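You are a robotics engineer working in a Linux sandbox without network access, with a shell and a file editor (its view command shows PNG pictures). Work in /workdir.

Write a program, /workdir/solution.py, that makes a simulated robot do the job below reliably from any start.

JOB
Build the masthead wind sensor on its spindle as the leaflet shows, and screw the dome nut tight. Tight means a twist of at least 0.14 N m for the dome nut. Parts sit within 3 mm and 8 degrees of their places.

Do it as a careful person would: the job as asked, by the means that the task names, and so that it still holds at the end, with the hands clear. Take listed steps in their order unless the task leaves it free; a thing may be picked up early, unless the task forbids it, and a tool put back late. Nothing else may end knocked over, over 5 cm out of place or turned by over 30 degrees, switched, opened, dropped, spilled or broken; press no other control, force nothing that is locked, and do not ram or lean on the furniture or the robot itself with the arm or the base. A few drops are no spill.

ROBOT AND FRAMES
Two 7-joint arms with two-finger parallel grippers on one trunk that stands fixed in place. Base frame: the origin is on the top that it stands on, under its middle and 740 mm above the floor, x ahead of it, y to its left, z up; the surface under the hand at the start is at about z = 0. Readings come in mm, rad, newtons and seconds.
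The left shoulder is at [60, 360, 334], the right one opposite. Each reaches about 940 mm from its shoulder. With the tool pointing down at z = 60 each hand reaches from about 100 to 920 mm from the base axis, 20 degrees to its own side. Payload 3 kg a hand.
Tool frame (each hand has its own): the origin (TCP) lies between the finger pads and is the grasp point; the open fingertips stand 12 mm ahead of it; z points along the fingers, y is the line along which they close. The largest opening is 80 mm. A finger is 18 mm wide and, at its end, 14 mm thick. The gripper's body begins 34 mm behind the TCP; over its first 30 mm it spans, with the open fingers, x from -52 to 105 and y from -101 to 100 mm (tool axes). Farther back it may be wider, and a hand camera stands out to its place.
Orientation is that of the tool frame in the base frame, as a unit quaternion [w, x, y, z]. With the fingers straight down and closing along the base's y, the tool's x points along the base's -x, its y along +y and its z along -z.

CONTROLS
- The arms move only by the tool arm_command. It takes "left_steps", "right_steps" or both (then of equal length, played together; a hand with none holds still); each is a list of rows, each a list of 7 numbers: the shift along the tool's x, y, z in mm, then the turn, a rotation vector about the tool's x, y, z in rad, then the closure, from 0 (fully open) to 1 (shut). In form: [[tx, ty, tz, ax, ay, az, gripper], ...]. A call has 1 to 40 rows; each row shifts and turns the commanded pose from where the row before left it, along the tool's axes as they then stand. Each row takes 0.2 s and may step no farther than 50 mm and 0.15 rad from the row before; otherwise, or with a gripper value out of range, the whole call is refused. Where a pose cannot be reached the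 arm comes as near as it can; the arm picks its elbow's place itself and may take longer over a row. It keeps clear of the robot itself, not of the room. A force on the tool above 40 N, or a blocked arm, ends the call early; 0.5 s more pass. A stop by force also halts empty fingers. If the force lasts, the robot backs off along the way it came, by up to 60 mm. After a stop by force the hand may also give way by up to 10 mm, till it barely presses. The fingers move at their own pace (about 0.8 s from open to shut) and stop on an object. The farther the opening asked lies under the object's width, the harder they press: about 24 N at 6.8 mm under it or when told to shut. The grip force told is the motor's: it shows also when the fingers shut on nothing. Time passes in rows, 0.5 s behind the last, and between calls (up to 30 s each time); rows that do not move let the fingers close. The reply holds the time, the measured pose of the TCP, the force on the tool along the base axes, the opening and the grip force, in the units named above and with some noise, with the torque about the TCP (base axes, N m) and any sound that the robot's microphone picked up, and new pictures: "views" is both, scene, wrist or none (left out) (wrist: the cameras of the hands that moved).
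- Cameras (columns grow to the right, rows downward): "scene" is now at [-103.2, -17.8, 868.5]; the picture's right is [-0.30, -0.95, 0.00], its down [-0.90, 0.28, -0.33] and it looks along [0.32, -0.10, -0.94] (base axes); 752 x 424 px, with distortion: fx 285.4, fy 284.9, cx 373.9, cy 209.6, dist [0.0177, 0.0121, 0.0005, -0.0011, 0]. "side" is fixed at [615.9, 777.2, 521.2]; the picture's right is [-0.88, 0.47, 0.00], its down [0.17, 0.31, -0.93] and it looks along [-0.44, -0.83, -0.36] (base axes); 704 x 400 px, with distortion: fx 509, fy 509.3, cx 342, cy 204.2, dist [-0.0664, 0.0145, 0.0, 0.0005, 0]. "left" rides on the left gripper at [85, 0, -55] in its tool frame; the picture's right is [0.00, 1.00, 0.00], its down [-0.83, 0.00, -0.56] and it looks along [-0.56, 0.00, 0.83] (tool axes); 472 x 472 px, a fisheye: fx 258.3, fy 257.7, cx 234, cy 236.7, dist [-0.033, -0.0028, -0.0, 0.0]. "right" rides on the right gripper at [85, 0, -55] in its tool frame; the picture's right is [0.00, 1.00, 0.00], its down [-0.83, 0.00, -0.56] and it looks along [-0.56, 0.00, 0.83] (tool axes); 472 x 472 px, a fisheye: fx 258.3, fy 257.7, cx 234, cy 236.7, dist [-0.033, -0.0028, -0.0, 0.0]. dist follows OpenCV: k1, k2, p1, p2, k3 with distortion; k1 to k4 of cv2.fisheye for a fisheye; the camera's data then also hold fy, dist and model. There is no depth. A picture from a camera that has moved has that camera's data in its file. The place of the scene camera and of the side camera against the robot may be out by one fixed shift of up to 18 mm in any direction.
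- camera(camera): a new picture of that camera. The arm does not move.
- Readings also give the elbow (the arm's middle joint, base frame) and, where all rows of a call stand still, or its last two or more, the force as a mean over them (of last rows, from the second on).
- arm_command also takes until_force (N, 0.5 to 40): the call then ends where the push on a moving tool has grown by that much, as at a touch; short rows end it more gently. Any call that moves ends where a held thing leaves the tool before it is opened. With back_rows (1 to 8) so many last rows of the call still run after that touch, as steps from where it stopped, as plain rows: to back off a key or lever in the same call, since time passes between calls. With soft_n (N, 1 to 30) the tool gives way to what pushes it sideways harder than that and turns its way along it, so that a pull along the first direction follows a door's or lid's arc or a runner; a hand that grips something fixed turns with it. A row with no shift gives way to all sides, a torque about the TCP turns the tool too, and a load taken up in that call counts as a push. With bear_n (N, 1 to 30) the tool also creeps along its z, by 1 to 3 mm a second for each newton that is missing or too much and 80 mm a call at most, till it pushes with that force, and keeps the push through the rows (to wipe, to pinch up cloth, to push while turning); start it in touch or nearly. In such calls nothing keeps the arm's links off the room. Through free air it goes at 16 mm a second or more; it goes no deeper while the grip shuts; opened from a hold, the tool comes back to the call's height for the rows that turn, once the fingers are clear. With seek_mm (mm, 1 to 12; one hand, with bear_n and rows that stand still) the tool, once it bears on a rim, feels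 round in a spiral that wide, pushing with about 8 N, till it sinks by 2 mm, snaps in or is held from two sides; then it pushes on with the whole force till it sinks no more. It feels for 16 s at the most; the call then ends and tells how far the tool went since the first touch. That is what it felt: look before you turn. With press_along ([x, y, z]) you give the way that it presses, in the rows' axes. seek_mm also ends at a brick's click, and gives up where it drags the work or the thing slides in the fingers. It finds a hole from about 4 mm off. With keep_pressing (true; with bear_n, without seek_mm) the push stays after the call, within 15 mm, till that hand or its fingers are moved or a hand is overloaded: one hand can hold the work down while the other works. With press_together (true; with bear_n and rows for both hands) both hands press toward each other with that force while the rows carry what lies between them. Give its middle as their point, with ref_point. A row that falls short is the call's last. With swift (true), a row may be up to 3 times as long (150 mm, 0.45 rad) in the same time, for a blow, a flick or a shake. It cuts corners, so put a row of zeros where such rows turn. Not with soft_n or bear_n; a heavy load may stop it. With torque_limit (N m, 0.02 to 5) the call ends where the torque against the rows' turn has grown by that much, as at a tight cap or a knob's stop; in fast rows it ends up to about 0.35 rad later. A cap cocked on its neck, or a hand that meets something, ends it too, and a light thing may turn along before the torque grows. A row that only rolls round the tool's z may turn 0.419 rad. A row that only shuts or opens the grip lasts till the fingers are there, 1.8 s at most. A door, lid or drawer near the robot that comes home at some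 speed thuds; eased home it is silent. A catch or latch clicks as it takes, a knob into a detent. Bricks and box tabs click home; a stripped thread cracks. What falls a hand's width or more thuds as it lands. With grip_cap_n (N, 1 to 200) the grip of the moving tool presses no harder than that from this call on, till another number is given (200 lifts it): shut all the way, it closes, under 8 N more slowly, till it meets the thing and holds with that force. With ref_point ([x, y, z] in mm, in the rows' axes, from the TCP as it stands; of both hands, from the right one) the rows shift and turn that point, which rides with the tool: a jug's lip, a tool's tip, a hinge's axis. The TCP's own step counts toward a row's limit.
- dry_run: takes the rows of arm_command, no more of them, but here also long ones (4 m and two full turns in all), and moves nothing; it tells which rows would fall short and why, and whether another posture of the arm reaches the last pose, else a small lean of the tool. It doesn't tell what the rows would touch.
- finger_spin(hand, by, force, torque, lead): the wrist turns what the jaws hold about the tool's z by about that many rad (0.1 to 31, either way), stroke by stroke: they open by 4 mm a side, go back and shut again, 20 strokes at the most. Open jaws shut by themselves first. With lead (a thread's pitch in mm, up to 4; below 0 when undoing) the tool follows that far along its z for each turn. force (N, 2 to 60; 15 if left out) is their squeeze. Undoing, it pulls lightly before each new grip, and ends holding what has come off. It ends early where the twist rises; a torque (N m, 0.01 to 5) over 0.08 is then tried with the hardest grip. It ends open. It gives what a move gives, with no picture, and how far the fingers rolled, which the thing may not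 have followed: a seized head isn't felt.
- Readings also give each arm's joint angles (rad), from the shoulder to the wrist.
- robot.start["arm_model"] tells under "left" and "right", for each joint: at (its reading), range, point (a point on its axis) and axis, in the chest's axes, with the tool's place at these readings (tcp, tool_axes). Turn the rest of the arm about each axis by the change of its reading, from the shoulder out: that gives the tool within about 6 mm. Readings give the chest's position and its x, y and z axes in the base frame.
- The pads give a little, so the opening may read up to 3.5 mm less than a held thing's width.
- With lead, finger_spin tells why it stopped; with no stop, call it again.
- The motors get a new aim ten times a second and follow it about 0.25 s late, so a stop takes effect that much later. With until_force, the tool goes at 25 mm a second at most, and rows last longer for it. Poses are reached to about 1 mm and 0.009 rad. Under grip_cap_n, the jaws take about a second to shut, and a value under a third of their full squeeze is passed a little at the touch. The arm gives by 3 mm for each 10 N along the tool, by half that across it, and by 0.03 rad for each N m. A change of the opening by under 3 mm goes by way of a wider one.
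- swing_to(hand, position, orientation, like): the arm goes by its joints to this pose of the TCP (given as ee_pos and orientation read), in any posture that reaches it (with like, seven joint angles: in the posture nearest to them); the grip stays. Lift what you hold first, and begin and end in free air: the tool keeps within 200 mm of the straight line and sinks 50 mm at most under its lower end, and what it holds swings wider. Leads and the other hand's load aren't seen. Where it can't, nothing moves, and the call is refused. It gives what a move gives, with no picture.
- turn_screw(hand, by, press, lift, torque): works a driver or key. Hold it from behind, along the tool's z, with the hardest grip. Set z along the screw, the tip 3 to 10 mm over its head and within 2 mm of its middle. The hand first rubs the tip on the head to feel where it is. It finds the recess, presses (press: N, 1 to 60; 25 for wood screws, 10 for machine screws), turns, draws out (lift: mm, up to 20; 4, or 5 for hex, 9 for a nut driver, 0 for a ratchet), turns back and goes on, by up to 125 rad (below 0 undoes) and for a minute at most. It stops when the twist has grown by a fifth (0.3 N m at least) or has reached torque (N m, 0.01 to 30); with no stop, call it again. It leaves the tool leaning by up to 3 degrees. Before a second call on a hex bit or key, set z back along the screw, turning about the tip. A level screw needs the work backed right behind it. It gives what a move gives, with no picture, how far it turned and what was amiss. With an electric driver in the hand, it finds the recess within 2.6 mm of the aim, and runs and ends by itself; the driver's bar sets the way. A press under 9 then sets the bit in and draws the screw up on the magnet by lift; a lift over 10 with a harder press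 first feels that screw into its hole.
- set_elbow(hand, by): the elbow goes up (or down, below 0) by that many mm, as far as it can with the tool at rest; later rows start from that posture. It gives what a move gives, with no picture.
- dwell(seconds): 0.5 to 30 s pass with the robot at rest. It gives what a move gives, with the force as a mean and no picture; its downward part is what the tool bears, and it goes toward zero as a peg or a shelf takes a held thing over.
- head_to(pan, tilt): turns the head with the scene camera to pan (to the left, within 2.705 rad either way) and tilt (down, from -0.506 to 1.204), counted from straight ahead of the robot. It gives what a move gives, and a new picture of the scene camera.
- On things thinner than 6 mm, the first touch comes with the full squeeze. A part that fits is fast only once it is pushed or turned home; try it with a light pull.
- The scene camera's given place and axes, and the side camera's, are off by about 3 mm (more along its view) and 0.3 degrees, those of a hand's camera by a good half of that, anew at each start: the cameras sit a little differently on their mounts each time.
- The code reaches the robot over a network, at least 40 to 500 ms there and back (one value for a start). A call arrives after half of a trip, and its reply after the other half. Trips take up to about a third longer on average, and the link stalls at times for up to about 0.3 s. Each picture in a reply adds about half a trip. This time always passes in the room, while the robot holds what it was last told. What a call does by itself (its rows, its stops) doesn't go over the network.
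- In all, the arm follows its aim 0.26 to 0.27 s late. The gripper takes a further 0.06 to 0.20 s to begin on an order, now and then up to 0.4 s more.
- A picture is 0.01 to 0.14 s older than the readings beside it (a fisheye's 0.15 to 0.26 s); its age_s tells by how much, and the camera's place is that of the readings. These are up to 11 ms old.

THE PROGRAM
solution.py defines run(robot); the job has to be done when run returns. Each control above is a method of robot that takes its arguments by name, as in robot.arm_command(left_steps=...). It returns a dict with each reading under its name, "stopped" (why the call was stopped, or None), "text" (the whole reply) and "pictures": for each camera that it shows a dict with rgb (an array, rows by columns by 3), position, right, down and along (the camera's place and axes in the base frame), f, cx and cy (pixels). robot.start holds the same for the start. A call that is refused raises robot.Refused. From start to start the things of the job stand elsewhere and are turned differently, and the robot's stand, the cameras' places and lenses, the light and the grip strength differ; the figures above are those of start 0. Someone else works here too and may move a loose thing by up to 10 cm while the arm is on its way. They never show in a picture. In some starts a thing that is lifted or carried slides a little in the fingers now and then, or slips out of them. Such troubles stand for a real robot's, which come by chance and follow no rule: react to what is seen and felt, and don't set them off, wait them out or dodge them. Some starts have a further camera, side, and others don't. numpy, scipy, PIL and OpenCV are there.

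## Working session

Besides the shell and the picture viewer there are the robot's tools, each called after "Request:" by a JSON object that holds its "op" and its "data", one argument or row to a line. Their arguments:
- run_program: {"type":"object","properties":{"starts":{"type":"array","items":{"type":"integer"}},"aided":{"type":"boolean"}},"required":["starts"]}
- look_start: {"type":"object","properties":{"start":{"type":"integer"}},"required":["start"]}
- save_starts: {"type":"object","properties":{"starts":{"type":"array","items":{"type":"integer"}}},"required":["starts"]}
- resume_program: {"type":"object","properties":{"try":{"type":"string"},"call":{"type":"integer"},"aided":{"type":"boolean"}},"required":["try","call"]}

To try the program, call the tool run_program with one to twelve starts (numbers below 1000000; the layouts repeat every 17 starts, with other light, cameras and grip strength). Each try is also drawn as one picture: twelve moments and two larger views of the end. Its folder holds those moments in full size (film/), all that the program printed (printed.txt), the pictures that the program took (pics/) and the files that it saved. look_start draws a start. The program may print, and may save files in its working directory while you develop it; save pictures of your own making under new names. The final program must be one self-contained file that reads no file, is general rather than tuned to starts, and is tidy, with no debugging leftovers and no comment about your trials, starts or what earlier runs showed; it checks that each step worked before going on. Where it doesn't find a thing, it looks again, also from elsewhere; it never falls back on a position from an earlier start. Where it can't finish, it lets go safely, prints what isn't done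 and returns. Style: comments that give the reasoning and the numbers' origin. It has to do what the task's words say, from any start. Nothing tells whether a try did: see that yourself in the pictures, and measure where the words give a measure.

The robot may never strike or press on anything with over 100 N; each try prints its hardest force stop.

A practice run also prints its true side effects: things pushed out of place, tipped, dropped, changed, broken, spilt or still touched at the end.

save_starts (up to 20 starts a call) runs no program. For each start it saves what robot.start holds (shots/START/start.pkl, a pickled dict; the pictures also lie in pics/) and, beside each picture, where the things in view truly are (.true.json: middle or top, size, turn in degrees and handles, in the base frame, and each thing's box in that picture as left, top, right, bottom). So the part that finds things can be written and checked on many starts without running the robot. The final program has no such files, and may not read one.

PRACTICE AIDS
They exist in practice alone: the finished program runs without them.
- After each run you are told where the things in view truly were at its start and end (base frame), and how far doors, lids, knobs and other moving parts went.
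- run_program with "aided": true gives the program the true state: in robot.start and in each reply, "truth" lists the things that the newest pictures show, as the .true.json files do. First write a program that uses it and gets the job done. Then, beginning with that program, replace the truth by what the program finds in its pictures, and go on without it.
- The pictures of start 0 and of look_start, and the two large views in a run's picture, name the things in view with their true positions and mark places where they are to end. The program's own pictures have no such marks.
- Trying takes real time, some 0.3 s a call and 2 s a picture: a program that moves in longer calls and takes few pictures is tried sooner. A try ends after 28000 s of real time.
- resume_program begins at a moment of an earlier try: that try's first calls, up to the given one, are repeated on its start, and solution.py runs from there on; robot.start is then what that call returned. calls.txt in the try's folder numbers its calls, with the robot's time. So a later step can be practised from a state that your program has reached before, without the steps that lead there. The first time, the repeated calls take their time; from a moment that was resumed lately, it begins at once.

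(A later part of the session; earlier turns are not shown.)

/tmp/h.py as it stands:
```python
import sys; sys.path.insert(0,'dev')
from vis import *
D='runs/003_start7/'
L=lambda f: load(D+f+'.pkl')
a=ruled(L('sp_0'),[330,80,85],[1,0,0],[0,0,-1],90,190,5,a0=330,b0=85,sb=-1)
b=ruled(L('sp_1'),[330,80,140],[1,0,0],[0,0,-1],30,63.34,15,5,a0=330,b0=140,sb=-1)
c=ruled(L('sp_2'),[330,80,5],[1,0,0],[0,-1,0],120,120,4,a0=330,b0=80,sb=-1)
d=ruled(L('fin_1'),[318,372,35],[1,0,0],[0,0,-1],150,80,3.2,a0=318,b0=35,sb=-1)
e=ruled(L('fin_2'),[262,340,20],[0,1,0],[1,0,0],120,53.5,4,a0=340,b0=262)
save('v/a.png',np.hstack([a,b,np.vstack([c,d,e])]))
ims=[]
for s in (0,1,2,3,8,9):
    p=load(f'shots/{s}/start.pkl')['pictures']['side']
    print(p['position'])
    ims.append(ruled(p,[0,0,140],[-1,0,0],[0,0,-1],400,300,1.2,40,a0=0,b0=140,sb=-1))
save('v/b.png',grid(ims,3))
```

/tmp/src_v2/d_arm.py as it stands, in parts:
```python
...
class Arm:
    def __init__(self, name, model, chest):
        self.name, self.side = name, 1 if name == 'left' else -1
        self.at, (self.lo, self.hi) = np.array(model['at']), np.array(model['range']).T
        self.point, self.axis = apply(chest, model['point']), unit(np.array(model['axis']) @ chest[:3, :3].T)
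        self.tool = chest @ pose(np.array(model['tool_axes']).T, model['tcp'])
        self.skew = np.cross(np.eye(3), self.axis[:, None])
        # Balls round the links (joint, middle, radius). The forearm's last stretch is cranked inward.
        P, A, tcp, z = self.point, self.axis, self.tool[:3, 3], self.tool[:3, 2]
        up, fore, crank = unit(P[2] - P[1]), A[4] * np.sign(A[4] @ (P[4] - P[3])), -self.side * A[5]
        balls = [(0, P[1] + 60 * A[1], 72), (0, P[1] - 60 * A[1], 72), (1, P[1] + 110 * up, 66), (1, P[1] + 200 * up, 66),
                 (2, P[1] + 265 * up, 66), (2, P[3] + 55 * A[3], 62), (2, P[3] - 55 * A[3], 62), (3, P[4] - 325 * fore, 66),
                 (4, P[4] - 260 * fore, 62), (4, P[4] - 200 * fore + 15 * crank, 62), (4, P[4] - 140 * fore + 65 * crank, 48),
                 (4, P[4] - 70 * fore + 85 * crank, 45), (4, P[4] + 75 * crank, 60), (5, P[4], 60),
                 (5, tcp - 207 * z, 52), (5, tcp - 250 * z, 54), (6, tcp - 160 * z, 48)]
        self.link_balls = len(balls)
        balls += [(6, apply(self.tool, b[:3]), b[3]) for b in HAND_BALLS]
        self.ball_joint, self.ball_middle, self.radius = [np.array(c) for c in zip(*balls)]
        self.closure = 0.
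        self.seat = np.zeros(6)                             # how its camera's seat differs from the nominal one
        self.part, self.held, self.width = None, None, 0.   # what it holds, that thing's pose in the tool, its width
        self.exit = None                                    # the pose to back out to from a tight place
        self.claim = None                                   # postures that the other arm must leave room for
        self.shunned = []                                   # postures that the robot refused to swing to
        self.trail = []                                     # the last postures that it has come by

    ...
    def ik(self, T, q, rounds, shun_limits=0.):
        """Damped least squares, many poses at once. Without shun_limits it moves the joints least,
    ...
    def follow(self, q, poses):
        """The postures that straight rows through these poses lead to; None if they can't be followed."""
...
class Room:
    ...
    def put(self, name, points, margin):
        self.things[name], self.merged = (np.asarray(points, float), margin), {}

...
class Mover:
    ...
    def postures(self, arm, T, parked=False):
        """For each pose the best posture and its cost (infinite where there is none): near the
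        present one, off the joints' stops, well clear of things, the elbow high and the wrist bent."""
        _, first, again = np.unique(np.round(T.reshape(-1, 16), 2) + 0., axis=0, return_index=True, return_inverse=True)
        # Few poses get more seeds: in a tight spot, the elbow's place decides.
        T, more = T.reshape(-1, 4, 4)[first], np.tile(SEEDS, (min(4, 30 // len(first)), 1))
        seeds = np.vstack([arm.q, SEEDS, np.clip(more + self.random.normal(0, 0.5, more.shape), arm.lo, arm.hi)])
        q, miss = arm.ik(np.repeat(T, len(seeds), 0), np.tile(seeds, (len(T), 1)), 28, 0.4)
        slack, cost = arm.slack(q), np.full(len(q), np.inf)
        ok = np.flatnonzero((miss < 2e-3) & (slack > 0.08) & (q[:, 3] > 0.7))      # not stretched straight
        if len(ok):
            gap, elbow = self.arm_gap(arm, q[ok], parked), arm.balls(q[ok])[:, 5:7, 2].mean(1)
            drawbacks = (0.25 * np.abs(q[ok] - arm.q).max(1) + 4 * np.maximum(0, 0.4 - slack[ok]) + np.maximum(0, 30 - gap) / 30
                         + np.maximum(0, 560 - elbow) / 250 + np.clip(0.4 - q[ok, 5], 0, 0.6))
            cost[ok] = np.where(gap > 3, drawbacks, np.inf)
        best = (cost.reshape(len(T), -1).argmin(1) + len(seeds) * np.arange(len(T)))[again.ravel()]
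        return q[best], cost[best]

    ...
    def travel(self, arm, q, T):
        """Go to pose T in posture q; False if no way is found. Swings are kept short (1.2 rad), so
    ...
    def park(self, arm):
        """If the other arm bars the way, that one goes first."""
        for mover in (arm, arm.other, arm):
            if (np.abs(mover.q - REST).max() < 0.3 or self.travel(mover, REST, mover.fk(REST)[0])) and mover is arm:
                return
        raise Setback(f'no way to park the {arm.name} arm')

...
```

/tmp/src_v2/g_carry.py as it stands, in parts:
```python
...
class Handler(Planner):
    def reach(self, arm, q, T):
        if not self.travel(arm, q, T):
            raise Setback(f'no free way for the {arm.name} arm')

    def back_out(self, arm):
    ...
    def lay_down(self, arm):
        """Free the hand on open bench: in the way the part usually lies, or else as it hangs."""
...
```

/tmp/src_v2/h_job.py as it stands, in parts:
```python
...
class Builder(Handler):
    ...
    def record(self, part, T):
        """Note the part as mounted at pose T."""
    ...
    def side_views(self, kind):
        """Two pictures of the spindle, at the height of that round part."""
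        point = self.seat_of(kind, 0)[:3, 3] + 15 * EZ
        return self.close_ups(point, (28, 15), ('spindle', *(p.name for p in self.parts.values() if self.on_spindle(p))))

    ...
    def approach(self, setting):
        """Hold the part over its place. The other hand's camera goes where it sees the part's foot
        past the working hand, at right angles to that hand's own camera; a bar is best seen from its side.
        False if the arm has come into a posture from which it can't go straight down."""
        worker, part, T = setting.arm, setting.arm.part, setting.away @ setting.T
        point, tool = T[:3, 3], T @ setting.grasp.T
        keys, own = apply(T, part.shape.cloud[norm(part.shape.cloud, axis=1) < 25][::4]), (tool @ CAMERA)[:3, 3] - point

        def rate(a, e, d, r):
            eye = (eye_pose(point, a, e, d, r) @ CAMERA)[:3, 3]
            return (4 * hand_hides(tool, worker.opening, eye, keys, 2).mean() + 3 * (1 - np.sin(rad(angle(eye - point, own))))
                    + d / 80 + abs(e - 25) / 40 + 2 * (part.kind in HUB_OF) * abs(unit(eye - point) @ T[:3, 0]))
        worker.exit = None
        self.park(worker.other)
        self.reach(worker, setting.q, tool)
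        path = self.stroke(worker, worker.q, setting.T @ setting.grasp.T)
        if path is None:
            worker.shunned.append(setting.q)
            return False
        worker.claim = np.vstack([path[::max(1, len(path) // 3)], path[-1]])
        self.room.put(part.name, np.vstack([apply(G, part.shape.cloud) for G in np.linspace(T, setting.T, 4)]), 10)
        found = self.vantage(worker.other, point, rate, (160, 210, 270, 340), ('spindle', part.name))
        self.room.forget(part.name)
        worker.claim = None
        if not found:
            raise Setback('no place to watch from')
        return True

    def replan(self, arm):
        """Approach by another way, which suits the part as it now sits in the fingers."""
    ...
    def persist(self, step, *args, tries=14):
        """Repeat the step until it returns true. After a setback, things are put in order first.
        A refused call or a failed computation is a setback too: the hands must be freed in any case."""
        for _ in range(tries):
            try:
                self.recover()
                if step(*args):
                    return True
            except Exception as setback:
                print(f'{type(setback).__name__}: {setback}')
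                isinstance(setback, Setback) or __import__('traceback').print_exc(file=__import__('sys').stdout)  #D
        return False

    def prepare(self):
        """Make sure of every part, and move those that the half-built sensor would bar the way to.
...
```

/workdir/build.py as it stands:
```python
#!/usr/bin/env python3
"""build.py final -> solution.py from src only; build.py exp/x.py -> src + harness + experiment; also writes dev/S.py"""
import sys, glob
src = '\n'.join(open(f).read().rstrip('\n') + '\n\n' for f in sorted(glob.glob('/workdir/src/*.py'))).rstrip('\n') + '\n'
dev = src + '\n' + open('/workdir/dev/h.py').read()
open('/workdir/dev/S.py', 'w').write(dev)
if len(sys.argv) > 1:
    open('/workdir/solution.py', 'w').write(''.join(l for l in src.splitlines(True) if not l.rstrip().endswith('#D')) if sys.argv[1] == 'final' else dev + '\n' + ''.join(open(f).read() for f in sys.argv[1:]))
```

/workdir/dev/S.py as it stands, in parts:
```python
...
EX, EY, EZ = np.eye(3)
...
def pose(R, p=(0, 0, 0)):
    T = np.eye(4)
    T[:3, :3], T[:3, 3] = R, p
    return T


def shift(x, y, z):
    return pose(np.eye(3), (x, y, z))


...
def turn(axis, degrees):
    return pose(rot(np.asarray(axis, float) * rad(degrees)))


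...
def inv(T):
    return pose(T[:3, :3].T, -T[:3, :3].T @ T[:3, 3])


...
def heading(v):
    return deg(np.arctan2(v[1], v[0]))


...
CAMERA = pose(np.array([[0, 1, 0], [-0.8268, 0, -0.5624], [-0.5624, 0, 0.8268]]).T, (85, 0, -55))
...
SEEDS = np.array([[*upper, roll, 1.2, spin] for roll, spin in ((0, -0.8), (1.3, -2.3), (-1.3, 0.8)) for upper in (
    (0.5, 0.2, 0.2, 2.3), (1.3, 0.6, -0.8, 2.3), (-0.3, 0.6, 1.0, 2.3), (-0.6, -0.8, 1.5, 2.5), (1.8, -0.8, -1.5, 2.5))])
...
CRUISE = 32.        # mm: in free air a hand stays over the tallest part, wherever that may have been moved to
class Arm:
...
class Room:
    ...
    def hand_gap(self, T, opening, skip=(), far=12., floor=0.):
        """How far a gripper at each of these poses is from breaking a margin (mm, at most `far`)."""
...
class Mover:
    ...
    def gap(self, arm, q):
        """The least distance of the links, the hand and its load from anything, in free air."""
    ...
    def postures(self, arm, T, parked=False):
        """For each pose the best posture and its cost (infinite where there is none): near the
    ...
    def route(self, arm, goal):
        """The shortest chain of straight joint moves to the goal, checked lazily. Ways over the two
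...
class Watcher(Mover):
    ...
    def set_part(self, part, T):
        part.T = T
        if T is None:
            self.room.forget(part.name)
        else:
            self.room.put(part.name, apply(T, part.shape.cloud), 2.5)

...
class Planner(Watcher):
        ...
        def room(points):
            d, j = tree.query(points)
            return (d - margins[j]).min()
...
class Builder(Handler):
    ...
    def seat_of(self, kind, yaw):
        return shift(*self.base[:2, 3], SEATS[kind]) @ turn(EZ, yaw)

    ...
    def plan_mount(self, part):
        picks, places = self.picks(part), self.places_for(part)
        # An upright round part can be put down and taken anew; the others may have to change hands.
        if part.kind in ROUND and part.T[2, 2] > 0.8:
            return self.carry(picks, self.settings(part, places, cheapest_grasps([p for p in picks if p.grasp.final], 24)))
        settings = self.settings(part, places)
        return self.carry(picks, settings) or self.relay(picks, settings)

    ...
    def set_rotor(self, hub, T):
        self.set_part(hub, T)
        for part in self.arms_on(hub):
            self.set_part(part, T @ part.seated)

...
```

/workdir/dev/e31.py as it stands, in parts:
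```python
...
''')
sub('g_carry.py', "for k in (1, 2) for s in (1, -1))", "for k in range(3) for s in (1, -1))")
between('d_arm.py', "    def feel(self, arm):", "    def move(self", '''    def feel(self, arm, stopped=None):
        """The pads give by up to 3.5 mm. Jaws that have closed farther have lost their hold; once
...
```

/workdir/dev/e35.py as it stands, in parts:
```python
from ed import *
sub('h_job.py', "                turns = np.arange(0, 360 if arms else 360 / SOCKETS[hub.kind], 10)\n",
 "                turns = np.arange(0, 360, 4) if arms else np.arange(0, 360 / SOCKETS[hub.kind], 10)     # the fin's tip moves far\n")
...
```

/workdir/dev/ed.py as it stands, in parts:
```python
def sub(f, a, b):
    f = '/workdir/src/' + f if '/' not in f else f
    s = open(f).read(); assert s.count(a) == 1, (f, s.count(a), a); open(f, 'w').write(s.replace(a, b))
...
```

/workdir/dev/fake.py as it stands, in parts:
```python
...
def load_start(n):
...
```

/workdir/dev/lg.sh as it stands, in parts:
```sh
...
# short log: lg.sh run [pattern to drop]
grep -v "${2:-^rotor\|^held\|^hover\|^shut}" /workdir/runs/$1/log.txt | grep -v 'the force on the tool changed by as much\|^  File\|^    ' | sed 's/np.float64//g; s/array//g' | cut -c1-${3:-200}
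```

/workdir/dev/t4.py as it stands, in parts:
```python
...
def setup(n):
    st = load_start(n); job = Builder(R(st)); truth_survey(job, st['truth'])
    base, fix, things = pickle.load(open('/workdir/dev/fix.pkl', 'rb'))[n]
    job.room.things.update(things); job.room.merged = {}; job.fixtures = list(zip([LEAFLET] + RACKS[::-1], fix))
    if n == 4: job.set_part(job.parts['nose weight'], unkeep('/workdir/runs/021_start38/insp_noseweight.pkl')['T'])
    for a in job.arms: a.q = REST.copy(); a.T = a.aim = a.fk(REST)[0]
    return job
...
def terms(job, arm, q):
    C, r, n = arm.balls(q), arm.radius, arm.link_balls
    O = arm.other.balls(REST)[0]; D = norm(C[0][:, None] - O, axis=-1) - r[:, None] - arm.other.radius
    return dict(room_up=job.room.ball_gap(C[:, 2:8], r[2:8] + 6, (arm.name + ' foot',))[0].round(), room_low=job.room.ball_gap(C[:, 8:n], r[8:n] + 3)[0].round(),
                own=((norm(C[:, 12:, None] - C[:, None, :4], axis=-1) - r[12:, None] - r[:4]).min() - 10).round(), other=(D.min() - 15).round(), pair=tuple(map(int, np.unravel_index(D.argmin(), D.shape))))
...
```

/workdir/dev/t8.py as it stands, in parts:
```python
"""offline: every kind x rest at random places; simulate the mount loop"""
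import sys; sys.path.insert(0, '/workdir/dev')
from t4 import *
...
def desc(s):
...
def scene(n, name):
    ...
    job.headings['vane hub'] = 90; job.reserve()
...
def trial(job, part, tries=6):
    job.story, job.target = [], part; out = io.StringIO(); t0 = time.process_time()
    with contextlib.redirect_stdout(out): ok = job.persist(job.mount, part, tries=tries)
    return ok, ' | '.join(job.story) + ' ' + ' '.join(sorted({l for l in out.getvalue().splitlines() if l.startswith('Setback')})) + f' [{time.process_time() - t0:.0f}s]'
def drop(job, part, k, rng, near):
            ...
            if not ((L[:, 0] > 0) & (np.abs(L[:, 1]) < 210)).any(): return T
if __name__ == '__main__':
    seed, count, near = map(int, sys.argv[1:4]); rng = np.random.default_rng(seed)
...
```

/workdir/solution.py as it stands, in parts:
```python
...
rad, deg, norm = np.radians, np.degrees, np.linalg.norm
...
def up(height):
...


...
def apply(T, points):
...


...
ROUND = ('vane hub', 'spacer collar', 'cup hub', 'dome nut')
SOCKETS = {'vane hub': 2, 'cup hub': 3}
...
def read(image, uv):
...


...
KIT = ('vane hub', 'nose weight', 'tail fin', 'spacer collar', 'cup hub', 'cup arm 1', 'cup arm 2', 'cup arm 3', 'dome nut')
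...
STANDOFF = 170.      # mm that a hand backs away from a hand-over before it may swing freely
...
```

```bash
cd /workdir; cat > dev/t20.py <<'EOF'
"""offline: why no route to the collar in layout 14"""
from t8 import *
np.set_printoptions(precision=2, suppress=True, linewidth=200)
st = load_start(82); s14 = load_start(14)
print(st['chest position'], s14['chest position'], st['arm_model']['left']['point'][0], s14['arm_model']['left']['point'][0])
for seed in range(int(sys.argv[1]), int(sys.argv[2])):
    rng = np.random.default_rng(seed)
    job = scene(14, 'spacer collar'); part = job.parts['spacer collar']; job.random = rng
    chest = pose(np.array(st['chest axes']).T, st['chest position'])
    for a in job.arms:
        b = Arm(a.name, st['arm_model'][a.name], chest)
        for k in ('at', 'point', 'axis', 'tool', 'skew', 'ball_middle'): setattr(a, k, getattr(b, k))
    hub = job.parts['vane hub']; fin = job.parts['tail fin']
    job.set_rotor(hub, job.seat_of('vane hub', heading(hub.T[:3,0]) + rng.uniform(68, 74) - heading(fin.T[:3,0])))
    job.set_part(job.parts['cup arm 3'], shift(529-416, -271-81, 0) @ job.parts['cup arm 3'].T)
    job.set_part(part, shift(*rng.normal(0, 0.7, 2), 0) @ part.T @ turn(EZ, rng.uniform(0, 360)))
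    C = pose(np.array([[-0.8647, 0.5022, 0.0015], [0.3359, 0.5805, -0.7418], [-0.3735, -0.6409, -0.6706]]).T, [363.4, 290.5, 243.4])
    u, s, vt = np.linalg.svd(C[:3,:3]); C[:3,:3] = u @ vt
    T = C @ inv(CAMERA); arm = job.left
    arm.q = SEEDS[rng.integers(15)] + rng.normal(0, 0.3, 7)
    q, c = job.postures(arm, T[None]); arm.q = q[0]; arm.T = arm.aim = T
    plan = job.plan_mount(part)
    if plan is None: print(seed, 'no plan'); continue
    pk = plan.pick; arm = pk.arm
    arm.opening = pk.grasp.opening; G = pk.away @ pk.T @ pk.grasp.T
    t1 = time.process_time(); path = job.route(arm, pk.q)
    print(seed, job.left.q, desc(pk), pk.q, 'tcp', G[:3,3], 'z', G[:3,2], 'gap', job.gap(arm, pk.q), job.room.hand_gap(G, arm.opening, floor=CRUISE), terms(job, arm, pk.q), 'route', None if path is None else len(path), round(time.process_time() - t1, 1), flush=True)
EOF
cd dev; (python3 t20.py 0 8 > /tmp/a.txt 2>&1 &  python3 t20.py 8 16 > /tmp/b.txt 2>&1; wait); cat /tmp/a.txt /tmp/b.txt | sed 's/np.float64//g'
```

```text
[0.2, -0.1, 333.9] [0.1, -0.0, 334.0] [60.0, 360.0, 0.0] [60.0, 360.0, 0.0]
0 [-0.77  0.37  0.55  2.55  0.74  1.5   0.33] l2.6(l42 w38) [ 2.57  0.64 -0.37  2.86  1.89 -0.39 -2.8 ] tcp [154.91 138.45  61.74] z [ 0.67 -0.04 -0.74] gap [12.] [12.] {'room_up': (350.0), 'room_low': (24.0), 'own': (75.0), 'other': (304.0), 'pair': (20, 0)} route None 12.5
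1 [-0.66  0.35  0.45  2.54  0.76  1.53  0.31] l3.1(l42 w38) [-0.24 -0.77  2.54  2.83  2.15 -0.2  -3.05] tcp [155.58 138.23  61.74] z [ 0.66 -0.09 -0.74] gap [7.44] [7.44] {'room_up': (341.0), 'room_low': (20.0), 'own': (50.0), 'other': (308.0), 'pair': (20, 0)} route None 22.2
2 [ 0.85  0.62 -1.01  2.48  1.06  2.02 -0.01] r1.1(l35 w38) [ 0.76  0.54  0.72  2.32 -1.54  0.88 -0.67] tcp [154.63 137.71  61.79] z [ 0.56  0.14 -0.82] gap [12.] [12.] {'room_up': (356.0), 'room_low': (28.0), 'own': (197.0), 'other': (93.0), 'pair': (15, 1)} route 3 0.1
3 [ 0.55  0.43 -0.72  2.5   0.97  1.84  0.09] r2.5(l42 w38) [ 0.93  0.49  0.58  2.34 -1.67  0.88 -0.6 ] tcp [153.21 138.29  61.74] z [ 0.63  0.24 -0.74] gap [4.32] [12.] {'room_up': (359.0), 'room_low': (4.0), 'own': (197.0), 'other': (113.0), 'pair': (13, 1)} route 3 0.2
4 [ 0.85  0.62 -1.01  2.48  1.06  2.02 -0.01] r2.3(l42 w38) [ 0.92  0.5   0.58  2.34 -1.67  0.88 -0.6 ] tcp [154.88 139.16  61.74] z [ 0.63  0.23 -0.74] gap [6.78] [12.] {'room_up': (359.0), 'room_low': (7.0), 'own': (199.0), 'other': (112.0), 'pair': (13, 1)} route 3 0.3
5 [ 1.81 -0.65 -2.1   2.58  0.47  1.3   0.58] r1.1(l35 w38) [ 0.77  0.54  0.72  2.31 -1.54  0.89 -0.67] tcp [154.07 137.83  61.79] z [ 0.56  0.14 -0.82] gap [12.] [12.] {'room_up': (356.0), 'room_low': (27.0), 'own': (197.0), 'other': (93.0), 'pair': (15, 1)} route 3 0.2
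6 [ 0.87  0.64 -1.03  2.47  1.07  2.04 -0.02] r1.0(l35 w38) [ 0.87  0.49  0.59  2.33 -1.53  0.8  -0.69] tcp [156.24 136.21  61.79] z [ 0.55  0.16 -0.82] gap [12.] [12.] {'room_up': (359.0), 'room_low': (32.0), 'own': (200.0), 'other': (97.0), 'pair': (15, 1)} route 3 0.2
7 [-0.58  0.34  0.37  2.54  0.78  1.55  0.29] l3.1(l42 w38) [-0.23 -0.77  2.54  2.84  2.15 -0.19 -3.05] tcp [155.21 137.81  61.74] z [ 0.66 -0.09 -0.74] gap [7.2] [7.2] {'room_up': (341.0), 'room_low': (21.0), 'own': (49.0), 'other': (308.0), 'pair': (20, 0)} route None 23.3
[0.2, -0.1, 333.9] [0.1, -0.0, 334.0] [60.0, 360.0, 0.0] [60.0, 360.0, 0.0]
8 [ 0.85  0.62 -1.01  2.48  1.06  2.02 -0.01] l4.4(l42 w38) [ 0.75  0.32  0.59  2.64 -0.56  1.02  0.04] tcp [146.21 107.98  50.18] z [ 0.17  0.65 -0.74] gap [-0.59] [-0.59] {'room_up': (366.0), 'room_low': (23.0), 'own': (128.0), 'other': (136.0), 'pair': (15, 0)} route 5 5.6
9 [ 0.87  0.64 -1.03  2.47  1.07  2.04 -0.02] r2.4(l42 w38) [ 0.92  0.49  0.58  2.35 -1.68  0.87 -0.6 ] tcp [155.17 136.84  61.74] z [ 0.63  0.24 -0.74] gap [3.09] [12.] {'room_up': (359.0), 'room_low': (3.0), 'own': (196.0), 'other': (115.0), 'pair': (28, 1)} route 3 0.2
10 [-1.3   0.62  1.02  2.58  0.5   1.31  0.56] l2.0(l42 w38) [-0.05  0.71  1.24  2.68 -0.98  1.36  0.33] tcp [154.49 137.45  61.74] z [ 0.18  0.65 -0.74] gap [-0.25] [-0.25] {'room_up': (345.0), 'room_low': (37.0), 'own': (74.0), 'other': (160.0), 'pair': (15, 0)} route 4 0.3
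11 [ 0.85  0.62 -1.01  2.48  1.06  2.02 -0.01] r2.1(l42 w38) [ 0.92  0.49  0.58  2.34 -1.69  0.87 -0.61] tcp [155.95 138.86  61.74] z [ 0.62  0.24 -0.74] gap [4.41] [12.] {'room_up': (359.0), 'room_low': (4.0), 'own': (198.0), 'other': (114.0), 'pair': (13, 1)} route 3 0.2
12 [ 0.87  0.64 -1.03  2.47  1.07  2.04 -0.02] r1.0(l35 w38) [ 0.88  0.49  0.6   2.32 -1.52  0.81 -0.69] tcp [155.73 138.52  61.79] z [ 0.55  0.15 -0.82] gap [12.] [12.] {'room_up': (359.0), 'room_low': (31.0), 'own': (202.0), 'other': (95.0), 'pair': (15, 1)} route 3 0.2
13 [-0.11  0.32 -0.08  2.52  0.86  1.65  0.21] l2.2(l42 w38) [-0.06  0.71  1.24  2.69 -0.98  1.36  0.34] tcp [152.85 138.67  61.74] z [ 0.17  0.65 -0.74] gap [0.94] [0.94] {'room_up': (345.0), 'room_low': (37.0), 'own': (73.0), 'other': (161.0), 'pair': (15, 0)} route 5 1.8
14 [ 0.85  0.62 -1.01  2.48  1.06  2.02 -0.01] r2.5(l42 w38) [ 0.92  0.49  0.58  2.35 -1.68  0.88 -0.6 ] tcp [154.31 136.9   61.74] z [ 0.63  0.24 -0.74] gap [3.34] [12.] {'room_up': (359.0), 'room_low': (3.0), 'own': (196.0), 'other': (114.0), 'pair': (13, 1)} route 3 0.3
15 [ 0.86  0.63 -1.02  2.47  1.07  2.03 -0.02] l2.5(l42 w38) [ 2.57  0.64 -0.37  2.85  1.9  -0.39 -2.81] tcp [155.55 137.    61.74] z [ 0.67 -0.03 -0.74] gap [11.29] [11.29] {'room_up': (350.0), 'room_low': (21.0), 'own': (77.0), 'other': (303.0), 'pair': (20, 0)} route None 20.0
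```

```bash
cd /workdir; cat > /tmp/p.py <<'EOF'
import sys; sys.path.insert(0, '/workdir/dev')
from ed import *
sub('d_arm.py', """        self.trail = []   """, """        self.unreached = []                                 # postures that no way was found to, in the present step
        self.trail = []   """)
sub('d_arm.py', """        present one, off the joints' stops, well clear of things, the elbow high and the wrist bent.\"\"\"""",
 """        present one, off the joints' stops, well clear of things, the elbow high and the wrist bent.
        Where no way led to a posture, its likes within 2 rad are put off too, so that a new plan differs.\"\"\"""")
sub('d_arm.py', """np.clip(0.4 - q[ok, 5], 0, 0.6))
""", """np.clip(0.4 - q[ok, 5], 0, 0.6)
                         + sum(1.5 * np.maximum(0, 2 - norm(q[ok] - bad, axis=1)) for bad in arm.unreached))
""")
sub('g_carry.py', """        if not self.travel(arm, q, T):
            raise""", """        if not self.travel(arm, q, T):
            arm.unreached.append(q)
            raise""")
sub('h_job.py', """        False if the arm has come into a posture from which it can't go straight down.\"\"\"""",
 """        False if no way leads there, or the arm has come into a posture from which it can't go straight down.\"\"\"""")
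sub('h_job.py', """        self.reach(worker, setting.q, tool)
""", """        if not self.travel(worker, setting.q, tool):
            worker.unreached.append(setting.q)
            return False
""")
sub('h_job.py', """        for _ in range(tries):
            try:
                self.recover()""", """        self.left.unreached, self.right.unreached = [], []
        for _ in range(tries):
            try:
                self.recover()""")
EOF
python3 /tmp/p.py; python3 build.py; cp /tmp/final_v2.py solution.py
cat > dev/t21.py <<'EOF'
"""offline: the whole job with real routes (kinematic swings), on perturbed layouts"""
from t8 import *
np.set_printoptions(precision=2, suppress=True, linewidth=200)
class Routed(Dry):
    def swing(s, arm, q, T, halvings=3): arm.q = np.array(q); arm.T = arm.aim = T; return True
    def grip(s, arm, opening): arm.opening = opening
    def pictures(s, *arms): return []
    def straight(s, arm, T):
        path = arm.follow(arm.q, [T])
        if path is None: s.story.append('(rows?)'); arm.q = arm.ik(T, arm.q, 20)[0][0]
        else: arm.q = path[-1]
        arm.T = arm.aim = T
    def hold(s, arm, part, grasp): arm.part, arm.held, arm.width, arm.opening = part, inv(grasp.T), grasp.width, grasp.width; s.set_part(part, None)
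    def fetch(s, part, plan):
        s.story.append(('' if part is s.target else part.name + ':') + desc(plan.pick) + ('>' if plan.meeting else '-') + desc(plan.setting))
        pick = plan.pick; arm = pick.arm; s.was = part, part.T
        s.park(arm.other); s.grip(arm, pick.grasp.opening); s.reach(arm, pick.q, pick.away @ pick.T @ pick.grasp.T)
        s.hold(arm, part, pick.grasp)
        if plan.meeting:
            station, standoff = plan.meeting; grasp = plan.setting.grasp; giver, taker = arm, arm.other
            s.reach(giver, station.q, station.T @ station.grasp.T); s.grip(taker, grasp.opening)
            s.room.put(part.name, apply(giver.T @ giver.held, part.shape.cloud), 10)
            s.reach(taker, standoff, station.T @ grasp.T @ up(-STANDOFF)); s.straight(taker, station.T @ grasp.T)
            s.hold(taker, part, grasp); giver.part = None; giver.opening += 10; s.straight(giver, giver.aim @ up(-STANDOFF))
    def set_down(s, setting):
        arm, part = setting.arm, setting.arm.part
        s.park(arm.other); s.reach(arm, setting.q, setting.away @ setting.T @ setting.grasp.T)
        arm.part = None; arm.opening += 10; s.set_part(part, setting.T); s.story.append('aside')
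    def insert(s, part, setting):
        arm = setting.arm
        if not s.approach(setting): s.story.append('replan'); setting = s.replan(arm)
        arm.part = None; arm.opening += 10; s.record(part, setting.T)
    def recover(s):
        for arm in s.arms:
            arm.claim = None
            if arm.part: s.lay_down(arm)
def trial(job, part, tries=14):
    job.story, job.target = [], part; out = io.StringIO(); t0 = time.process_time()
    with contextlib.redirect_stdout(out): ok = job.persist(job.mount, part, tries=tries)
    errs = [l for l in out.getvalue().splitlines() if l.startswith('Setback') or 'Error' in l]
    return ok, errs, ' | '.join(job.story) + ' ' + '; '.join(errs) + f' [{time.process_time() - t0:.0f}s]'
if __name__ == '__main__':
    seed = int(sys.argv[1])
    for n in map(int, sys.argv[2:]):
        rng = np.random.default_rng(seed * 100 + n)
        job = setup(n); job.__class__ = Routed; job.robot.Refused = Setback; job.story = []; job.target = None; job.robot.last = None; job.random = rng
        for p in job.parts.values():
            if p.kind in ROUND and p.kind not in SOCKETS: job.set_part(p, p.T @ turn(EZ, rng.uniform(0, 360)))
        t0 = time.process_time(); job.prepare(); print(f'L{n}', 'prep', job.story, job.headings['vane hub'], flush=True)
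        for name in KIT:
            ok, errs, story = trial(job, job.parts[name])
            if not ok or errs or '|' in story: print('  ', 'ok  ' if ok else 'FAIL', name, story, flush=True)
            if not ok: break
            if name in ('tail fin', 'cup hub'):
                hub = job.parts['vane hub']; job.set_rotor(hub, hub.T @ turn(EZ, rng.normal(0, 15)))
                if rng.random() < 0.5:
                    with contextlib.redirect_stdout(io.StringIO()):
                        try: job.side_views('vane hub')
                        except Setback as e: job.story.append(str(e))
        print('   parked', job.persist(job.withdraw, tries=4), round(time.process_time() - t0), flush=True)
EOF
cd dev; (timeout 560 python3 t21.py 1 14 0 4 > /tmp/a.txt 2>&1 &  timeout 560 python3 t21.py 2 14 13 15 > /tmp/b.txt 2>&1; wait); cat /tmp/a.txt /tmp/b.txt | cut -c1-400
```

```text
L14 prep ['cup arm 3:r2.3(l22 w36)-r2.4(l22 w36)', 'aside'] 70
   ok   nose weight l3.0(l4 w8)-l3.7(l4 w8) | aside | r0.5(l17 w8)-r1.8(l0 w8)  [17s]
   ok   spacer collar l3.0(l42 w38)-l0.9(l42 w38) | r1.1(l35 w38)-r4.2(l35 w38) Setback: no free way for the left arm [47s]
   parked True 159
L0 prep [] 90
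   parked True 203
L4 prep ['spacer collar:l1.0(l42 w38)-l1.7(l42 w38)', 'aside'] 90
   ok   nose weight r2.2(l21 w7)-r4.0(l1 w7) | aside | r2.1(l14 w14)>l3.1(l4 w8) | aside | l0.1(l17 w8)-l1.0(l0 w8)  [38s]
   ok   cup arm 2 l5.5(l12 w68)-l5.6(l12 w68) | aside | l0.7(l7 w36)>r0.3(l0 w7)  [11s]
   parked True 159
L14 prep ['cup arm 3:r2.3(l22 w36)-r2.7(l22 w36)', 'aside'] 70
   ok   nose weight r3.3(l4 w8)-r3.5(l4 w8) | aside | r0.5(l17 w8)-r2.1(l0 w8)  [18s]
   parked True 284
L13 prep ['cup arm 1:r0.7(l7 w36)-r2.0(l7 w36)', 'aside', 'dome nut:r0.8(l0 w36)-r2.0(l0 w36)', 'aside'] 90
   ok   nose weight r6.5(l25 w8)-r7.1(l25 w8) | aside | r1.0(l17 w8)-r1.0(l0 w8)  [8s]
   ok   cup arm 2 r1.3(l14 w36)-r2.3(l14 w36) | aside | r0.6(l7 w36)>l0.3(l0 w7)  [13s]
   parked True 174
L15 prep [] 90
   parked True 93
```

```bash
cd /workdir; diff -r /tmp/src_v2 src | head -60; python3 build.py final; md5sum solution.py; cp solution.py /tmp/final_v3.py; rm -rf /tmp/src_v3; cp -r src /tmp/src_v3; awk 'length > 130' solution.py | wc -l; python3 -c "import ast;ast.parse(open('solution.py').read())"; grep -n '#D\|open(' solution.py
cd dev; nohup sh -c 'python3 t21.py 3 1 2 3 5 6 7 8 9 10 11 12 16 14 > /tmp/a.txt 2>&1' >/dev/null 2>&1 &
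```

```text
diff -r /tmp/src_v2/d_arm.py src/d_arm.py
38a39
>         self.unreached = []                                 # postures that no way was found to, in the present step
230c231,232
<         present one, off the joints' stops, well clear of things, the elbow high and the wrist bent."""
---
>         present one, off the joints' stops, well clear of things, the elbow high and the wrist bent.
>         Where no way led to a posture, its likes within 2 rad are put off too, so that a new plan differs."""
241c243,244
<                          + np.maximum(0, 560 - elbow) / 250 + np.clip(0.4 - q[ok, 5], 0, 0.6))
---
>                          + np.maximum(0, 560 - elbow) / 250 + np.clip(0.4 - q[ok, 5], 0, 0.6)
>                          + sum(1.5 * np.maximum(0, 2 - norm(q[ok] - bad, axis=1)) for bad in arm.unreached))
diff -r /tmp/src_v2/g_carry.py src/g_carry.py
18a19
>             arm.unreached.append(q)
diff -r /tmp/src_v2/h_job.py src/h_job.py
192c192
<         False if the arm has come into a posture from which it can't go straight down."""
---
>         False if no way leads there, or the arm has come into a posture from which it can't go straight down."""
203c203,205
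<         self.reach(worker, setting.q, tool)
---
>         if not self.travel(worker, setting.q, tool):
>             worker.unreached.append(setting.q)
>             return False
468a471
>         self.left.unreached, self.right.unreached = [], []
5380063a68a5785af2112202aa9b649c  solution.py
0
```

Request:
{"op": "run_program", "data": {
  "starts": [83,84,85,99]
}}

```text
start 83: the program ran to its end; ended at 1071 s after 421 calls; force stops 0; side effects: none; picture: runs/047_start83/film.png
truly, at the start (base frame, mm): vane hub middle [206.0, 216.0, 15.0], turned 62.0 degrees; spacer collar middle [196.0, 386.0, 8.0], turned -169.0 degrees; cup hub middle [452.0, -120.0, 15.0], turned 106.0 degrees; tail fin middle [318.0, 372.0, 34.0], turned 0.0 degrees; nose weight middle [328.0, 210.0, 7.0], turned -1.0 degrees; cup arm middle [385.0, -141.0, 7.0], turned 149.0 degrees; cup arm middle [305.0, -309.0, 7.0], turned 95.0 degrees; cup arm middle [343.0, -83.0, 7.0], turned -91.0 degrees; dome nut middle [268.0, -32.0, 11.0], turned 135.0 degrees; leaflet middle [621.0, 32.0, 133.0], turned -93.0 degrees
truly, at the end (base frame, mm): vane hub middle [320.0, 80.0, 77.0], turned 91.0 degrees; spacer collar middle [320.0, 80.0, 99.0], turned 178.0 degrees; cup hub middle [320.0, 80.0, 122.0], turned -174.0 degrees; tail fin middle [320.0, 152.0, 88.0], turned 91.0 degrees; nose weight middle [320.0, 42.0, 80.0], turned -89.0 degrees; cup arm middle [342.0, 117.0, 130.0], turned 66.0 degrees; cup arm middle [340.0, 42.0, 130.0], turned -54.0 degrees; cup arm middle [277.0, 81.0, 130.0], turned -174.0 degrees; dome nut middle [320.0, 80.0, 147.0], turned 136.0 degrees
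The vane hub is mounted.
The nose weight is mounted.
The tail fin is mounted.
The spacer collar is mounted.
The cup hub is mounted.
The cup arm 1 is mounted.
The cup arm 2 is mounted.
The cup arm 3 is mounted.
The cup arm 2 is mounted.
The sensor is built; the dome nut is tight at 0.35 N m.

start 84: the program ran to its end; ended at 1272 s after 522 calls; force stops 0; side effects: none; picture: runs/047_start84/film.png
truly, at the start (base frame, mm): vane hub middle [114.0, 206.0, 15.0], turned -165.0 degrees; spacer collar middle [190.0, 143.0, 8.0], turned -69.0 degrees; cup hub middle [447.0, -146.0, 15.0], turned 47.0 degrees; tail fin middle [318.0, 272.0, 34.0], turned 0.0 degrees; nose weight middle [373.0, 117.0, 7.0], turned 159.0 degrees; cup arm middle [500.0, 6.0, 7.0], turned 85.0 degrees; cup arm middle [150.0, -12.0, 7.0], turned 45.0 degrees; cup arm middle [389.0, 24.0, 7.0], turned 173.0 degrees; dome nut middle [356.0, -166.0, 11.0], turned -151.0 degrees; leaflet middle [637.0, 0.0, 133.0], turned -98.0 degrees
truly, at the end (base frame, mm): vane hub middle [320.0, -20.0, 77.0], turned -88.0 degrees; spacer collar middle [320.0, -20.0, 99.0], turned -28.0 degrees; cup hub middle [320.0, -20.0, 122.0], turned 62.0 degrees; tail fin middle [317.0, 52.0, 88.0], turned 92.0 degrees; nose weight middle [321.0, -58.0, 80.0], turned -88.0 degrees; cup arm middle [277.0, -16.0, 130.0], turned -178.0 degrees; cup arm middle [345.0, 15.0, 130.0], turned 62.0 degrees; cup arm middle [338.0, -59.0, 130.0], turned -58.0 degrees; dome nut middle [320.0, -20.0, 147.0], turned -154.0 degrees
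The vane hub is mounted.
The nose weight is mounted.
The tail fin is mounted.
The nose weight is mounted.
The spacer collar is mounted.
The cup hub is mounted.
The cup arm 1 is mounted.
The cup arm 2 is mounted.
Setback: the cup arm 3 sits too badly in the fingers to be passed on
The cup arm 3 is mounted.
The sensor is built; the dome nut is tight at 0.44 N m.

start 85: the program ran to its end; ended at 1388 s after 545 calls; force stops 0; side effects: none; picture: runs/047_start85/film.png
truly, at the start (base frame, mm): vane hub middle [87.0, 25.0, 15.0], turned 118.0 degrees; spacer collar middle [91.0, 165.0, 8.0], turned 43.0 degrees; cup hub middle [317.0, -32.0, 15.0], turned -93.0 degrees; tail fin middle [218.0, 272.0, 34.0], turned 0.0 degrees; nose weight middle [278.0, 140.0, 7.0], turned 136.0 degrees; cup arm middle [306.0, -355.0, 7.0], turned -5.0 degrees; cup arm middle [302.0, -181.0, 7.0], turned 70.0 degrees; cup arm middle [82.0, -108.0, 7.0], turned 153.0 degrees; dome nut middle [165.0, -161.0, 11.0], turned -70.0 degrees; leaflet middle [470.0, 33.0, 133.0], turned -88.0 degrees
truly, at the end (base frame, mm): vane hub middle [220.0, -20.0, 77.0], turned 89.0 degrees; spacer collar middle [220.0, -20.0, 99.0], turned 119.0 degrees; cup hub middle [220.0, -20.0, 122.0], turned -60.0 degrees; tail fin middle [221.0, 52.0, 88.0], turned 89.0 degrees; nose weight middle [220.0, -58.0, 80.0], turned -91.0 degrees; cup arm middle [237.0, -59.0, 130.0], turned -60.0 degrees; cup arm middle [177.0, -15.0, 130.0], turned -180.0 degrees; cup arm middle [246.0, 15.0, 130.0], turned 60.0 degrees; dome nut middle [220.0, -20.0, 147.0], turned -111.0 degrees
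The vane hub is mounted.
The nose weight is mounted.
The tail fin is mounted.
The spacer collar is mounted.
The cup hub is mounted.
Setback: the cup arm 1 sits too badly in the fingers to be passed on
Setback: the cup arm 1 sits too badly in the fingers to be passed on
The cup arm 1 is mounted.
The cup arm 2 is mounted.
The cup arm 3 is mounted.
The sensor is built; the dome nut is tight at 0.39 N m.

start 99: the program ran to its end; ended at 1190 s after 506 calls; force stops 0; side effects: none; picture: runs/047_start99/film.png
truly, at the start (base frame, mm): vane hub middle [398.0, 318.0, 15.0], turned 174.0 degrees; spacer collar middle [155.0, 138.0, 8.0], turned -129.0 degrees; cup hub middle [157.0, 241.0, 15.0], turned 42.0 degrees; tail fin middle [268.0, 422.0, 34.0], turned 0.0 degrees; nose weight middle [311.0, 112.0, 10.0], turned 136.0 degrees; cup arm middle [329.0, 16.0, 7.0], turned 46.0 degrees; cup arm middle [186.0, -252.0, 7.0], turned -60.0 degrees; cup arm middle [416.0, 81.0, 7.0], turned 94.0 degrees; dome nut middle [196.0, -6.0, 11.0], turned -57.0 degrees; leaflet middle [549.0, 84.0, 133.0], turned -88.0 degrees
truly, at the end (base frame, mm): vane hub middle [270.0, 130.0, 77.0], turned 72.0 degrees; spacer collar middle [270.0, 130.0, 99.0], turned -10.0 degrees; cup hub middle [270.0, 130.0, 122.0], turned 57.0 degrees; tail fin middle [291.0, 199.0, 88.0], turned 72.0 degrees; nose weight middle [258.0, 94.0, 80.0], turned -108.0 degrees; cup arm middle [297.0, 163.0, 130.0], turned 57.0 degrees; cup arm middle [227.0, 137.0, 130.0], turned 177.0 degrees; cup arm middle [285.0, 90.0, 130.0], turned -63.0 degrees; dome nut middle [270.0, 130.0, 147.0], turned -55.0 degrees
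The vane hub is mounted.
The nose weight is mounted.
The tail fin is mounted.
The spacer collar is mounted.
The cup hub is mounted.
The cup arm 1 is mounted.
The cup arm 2 is mounted.
The cup arm 3 is mounted.
The sensor is built; the dome nut is tight at 0.46 N m.
```

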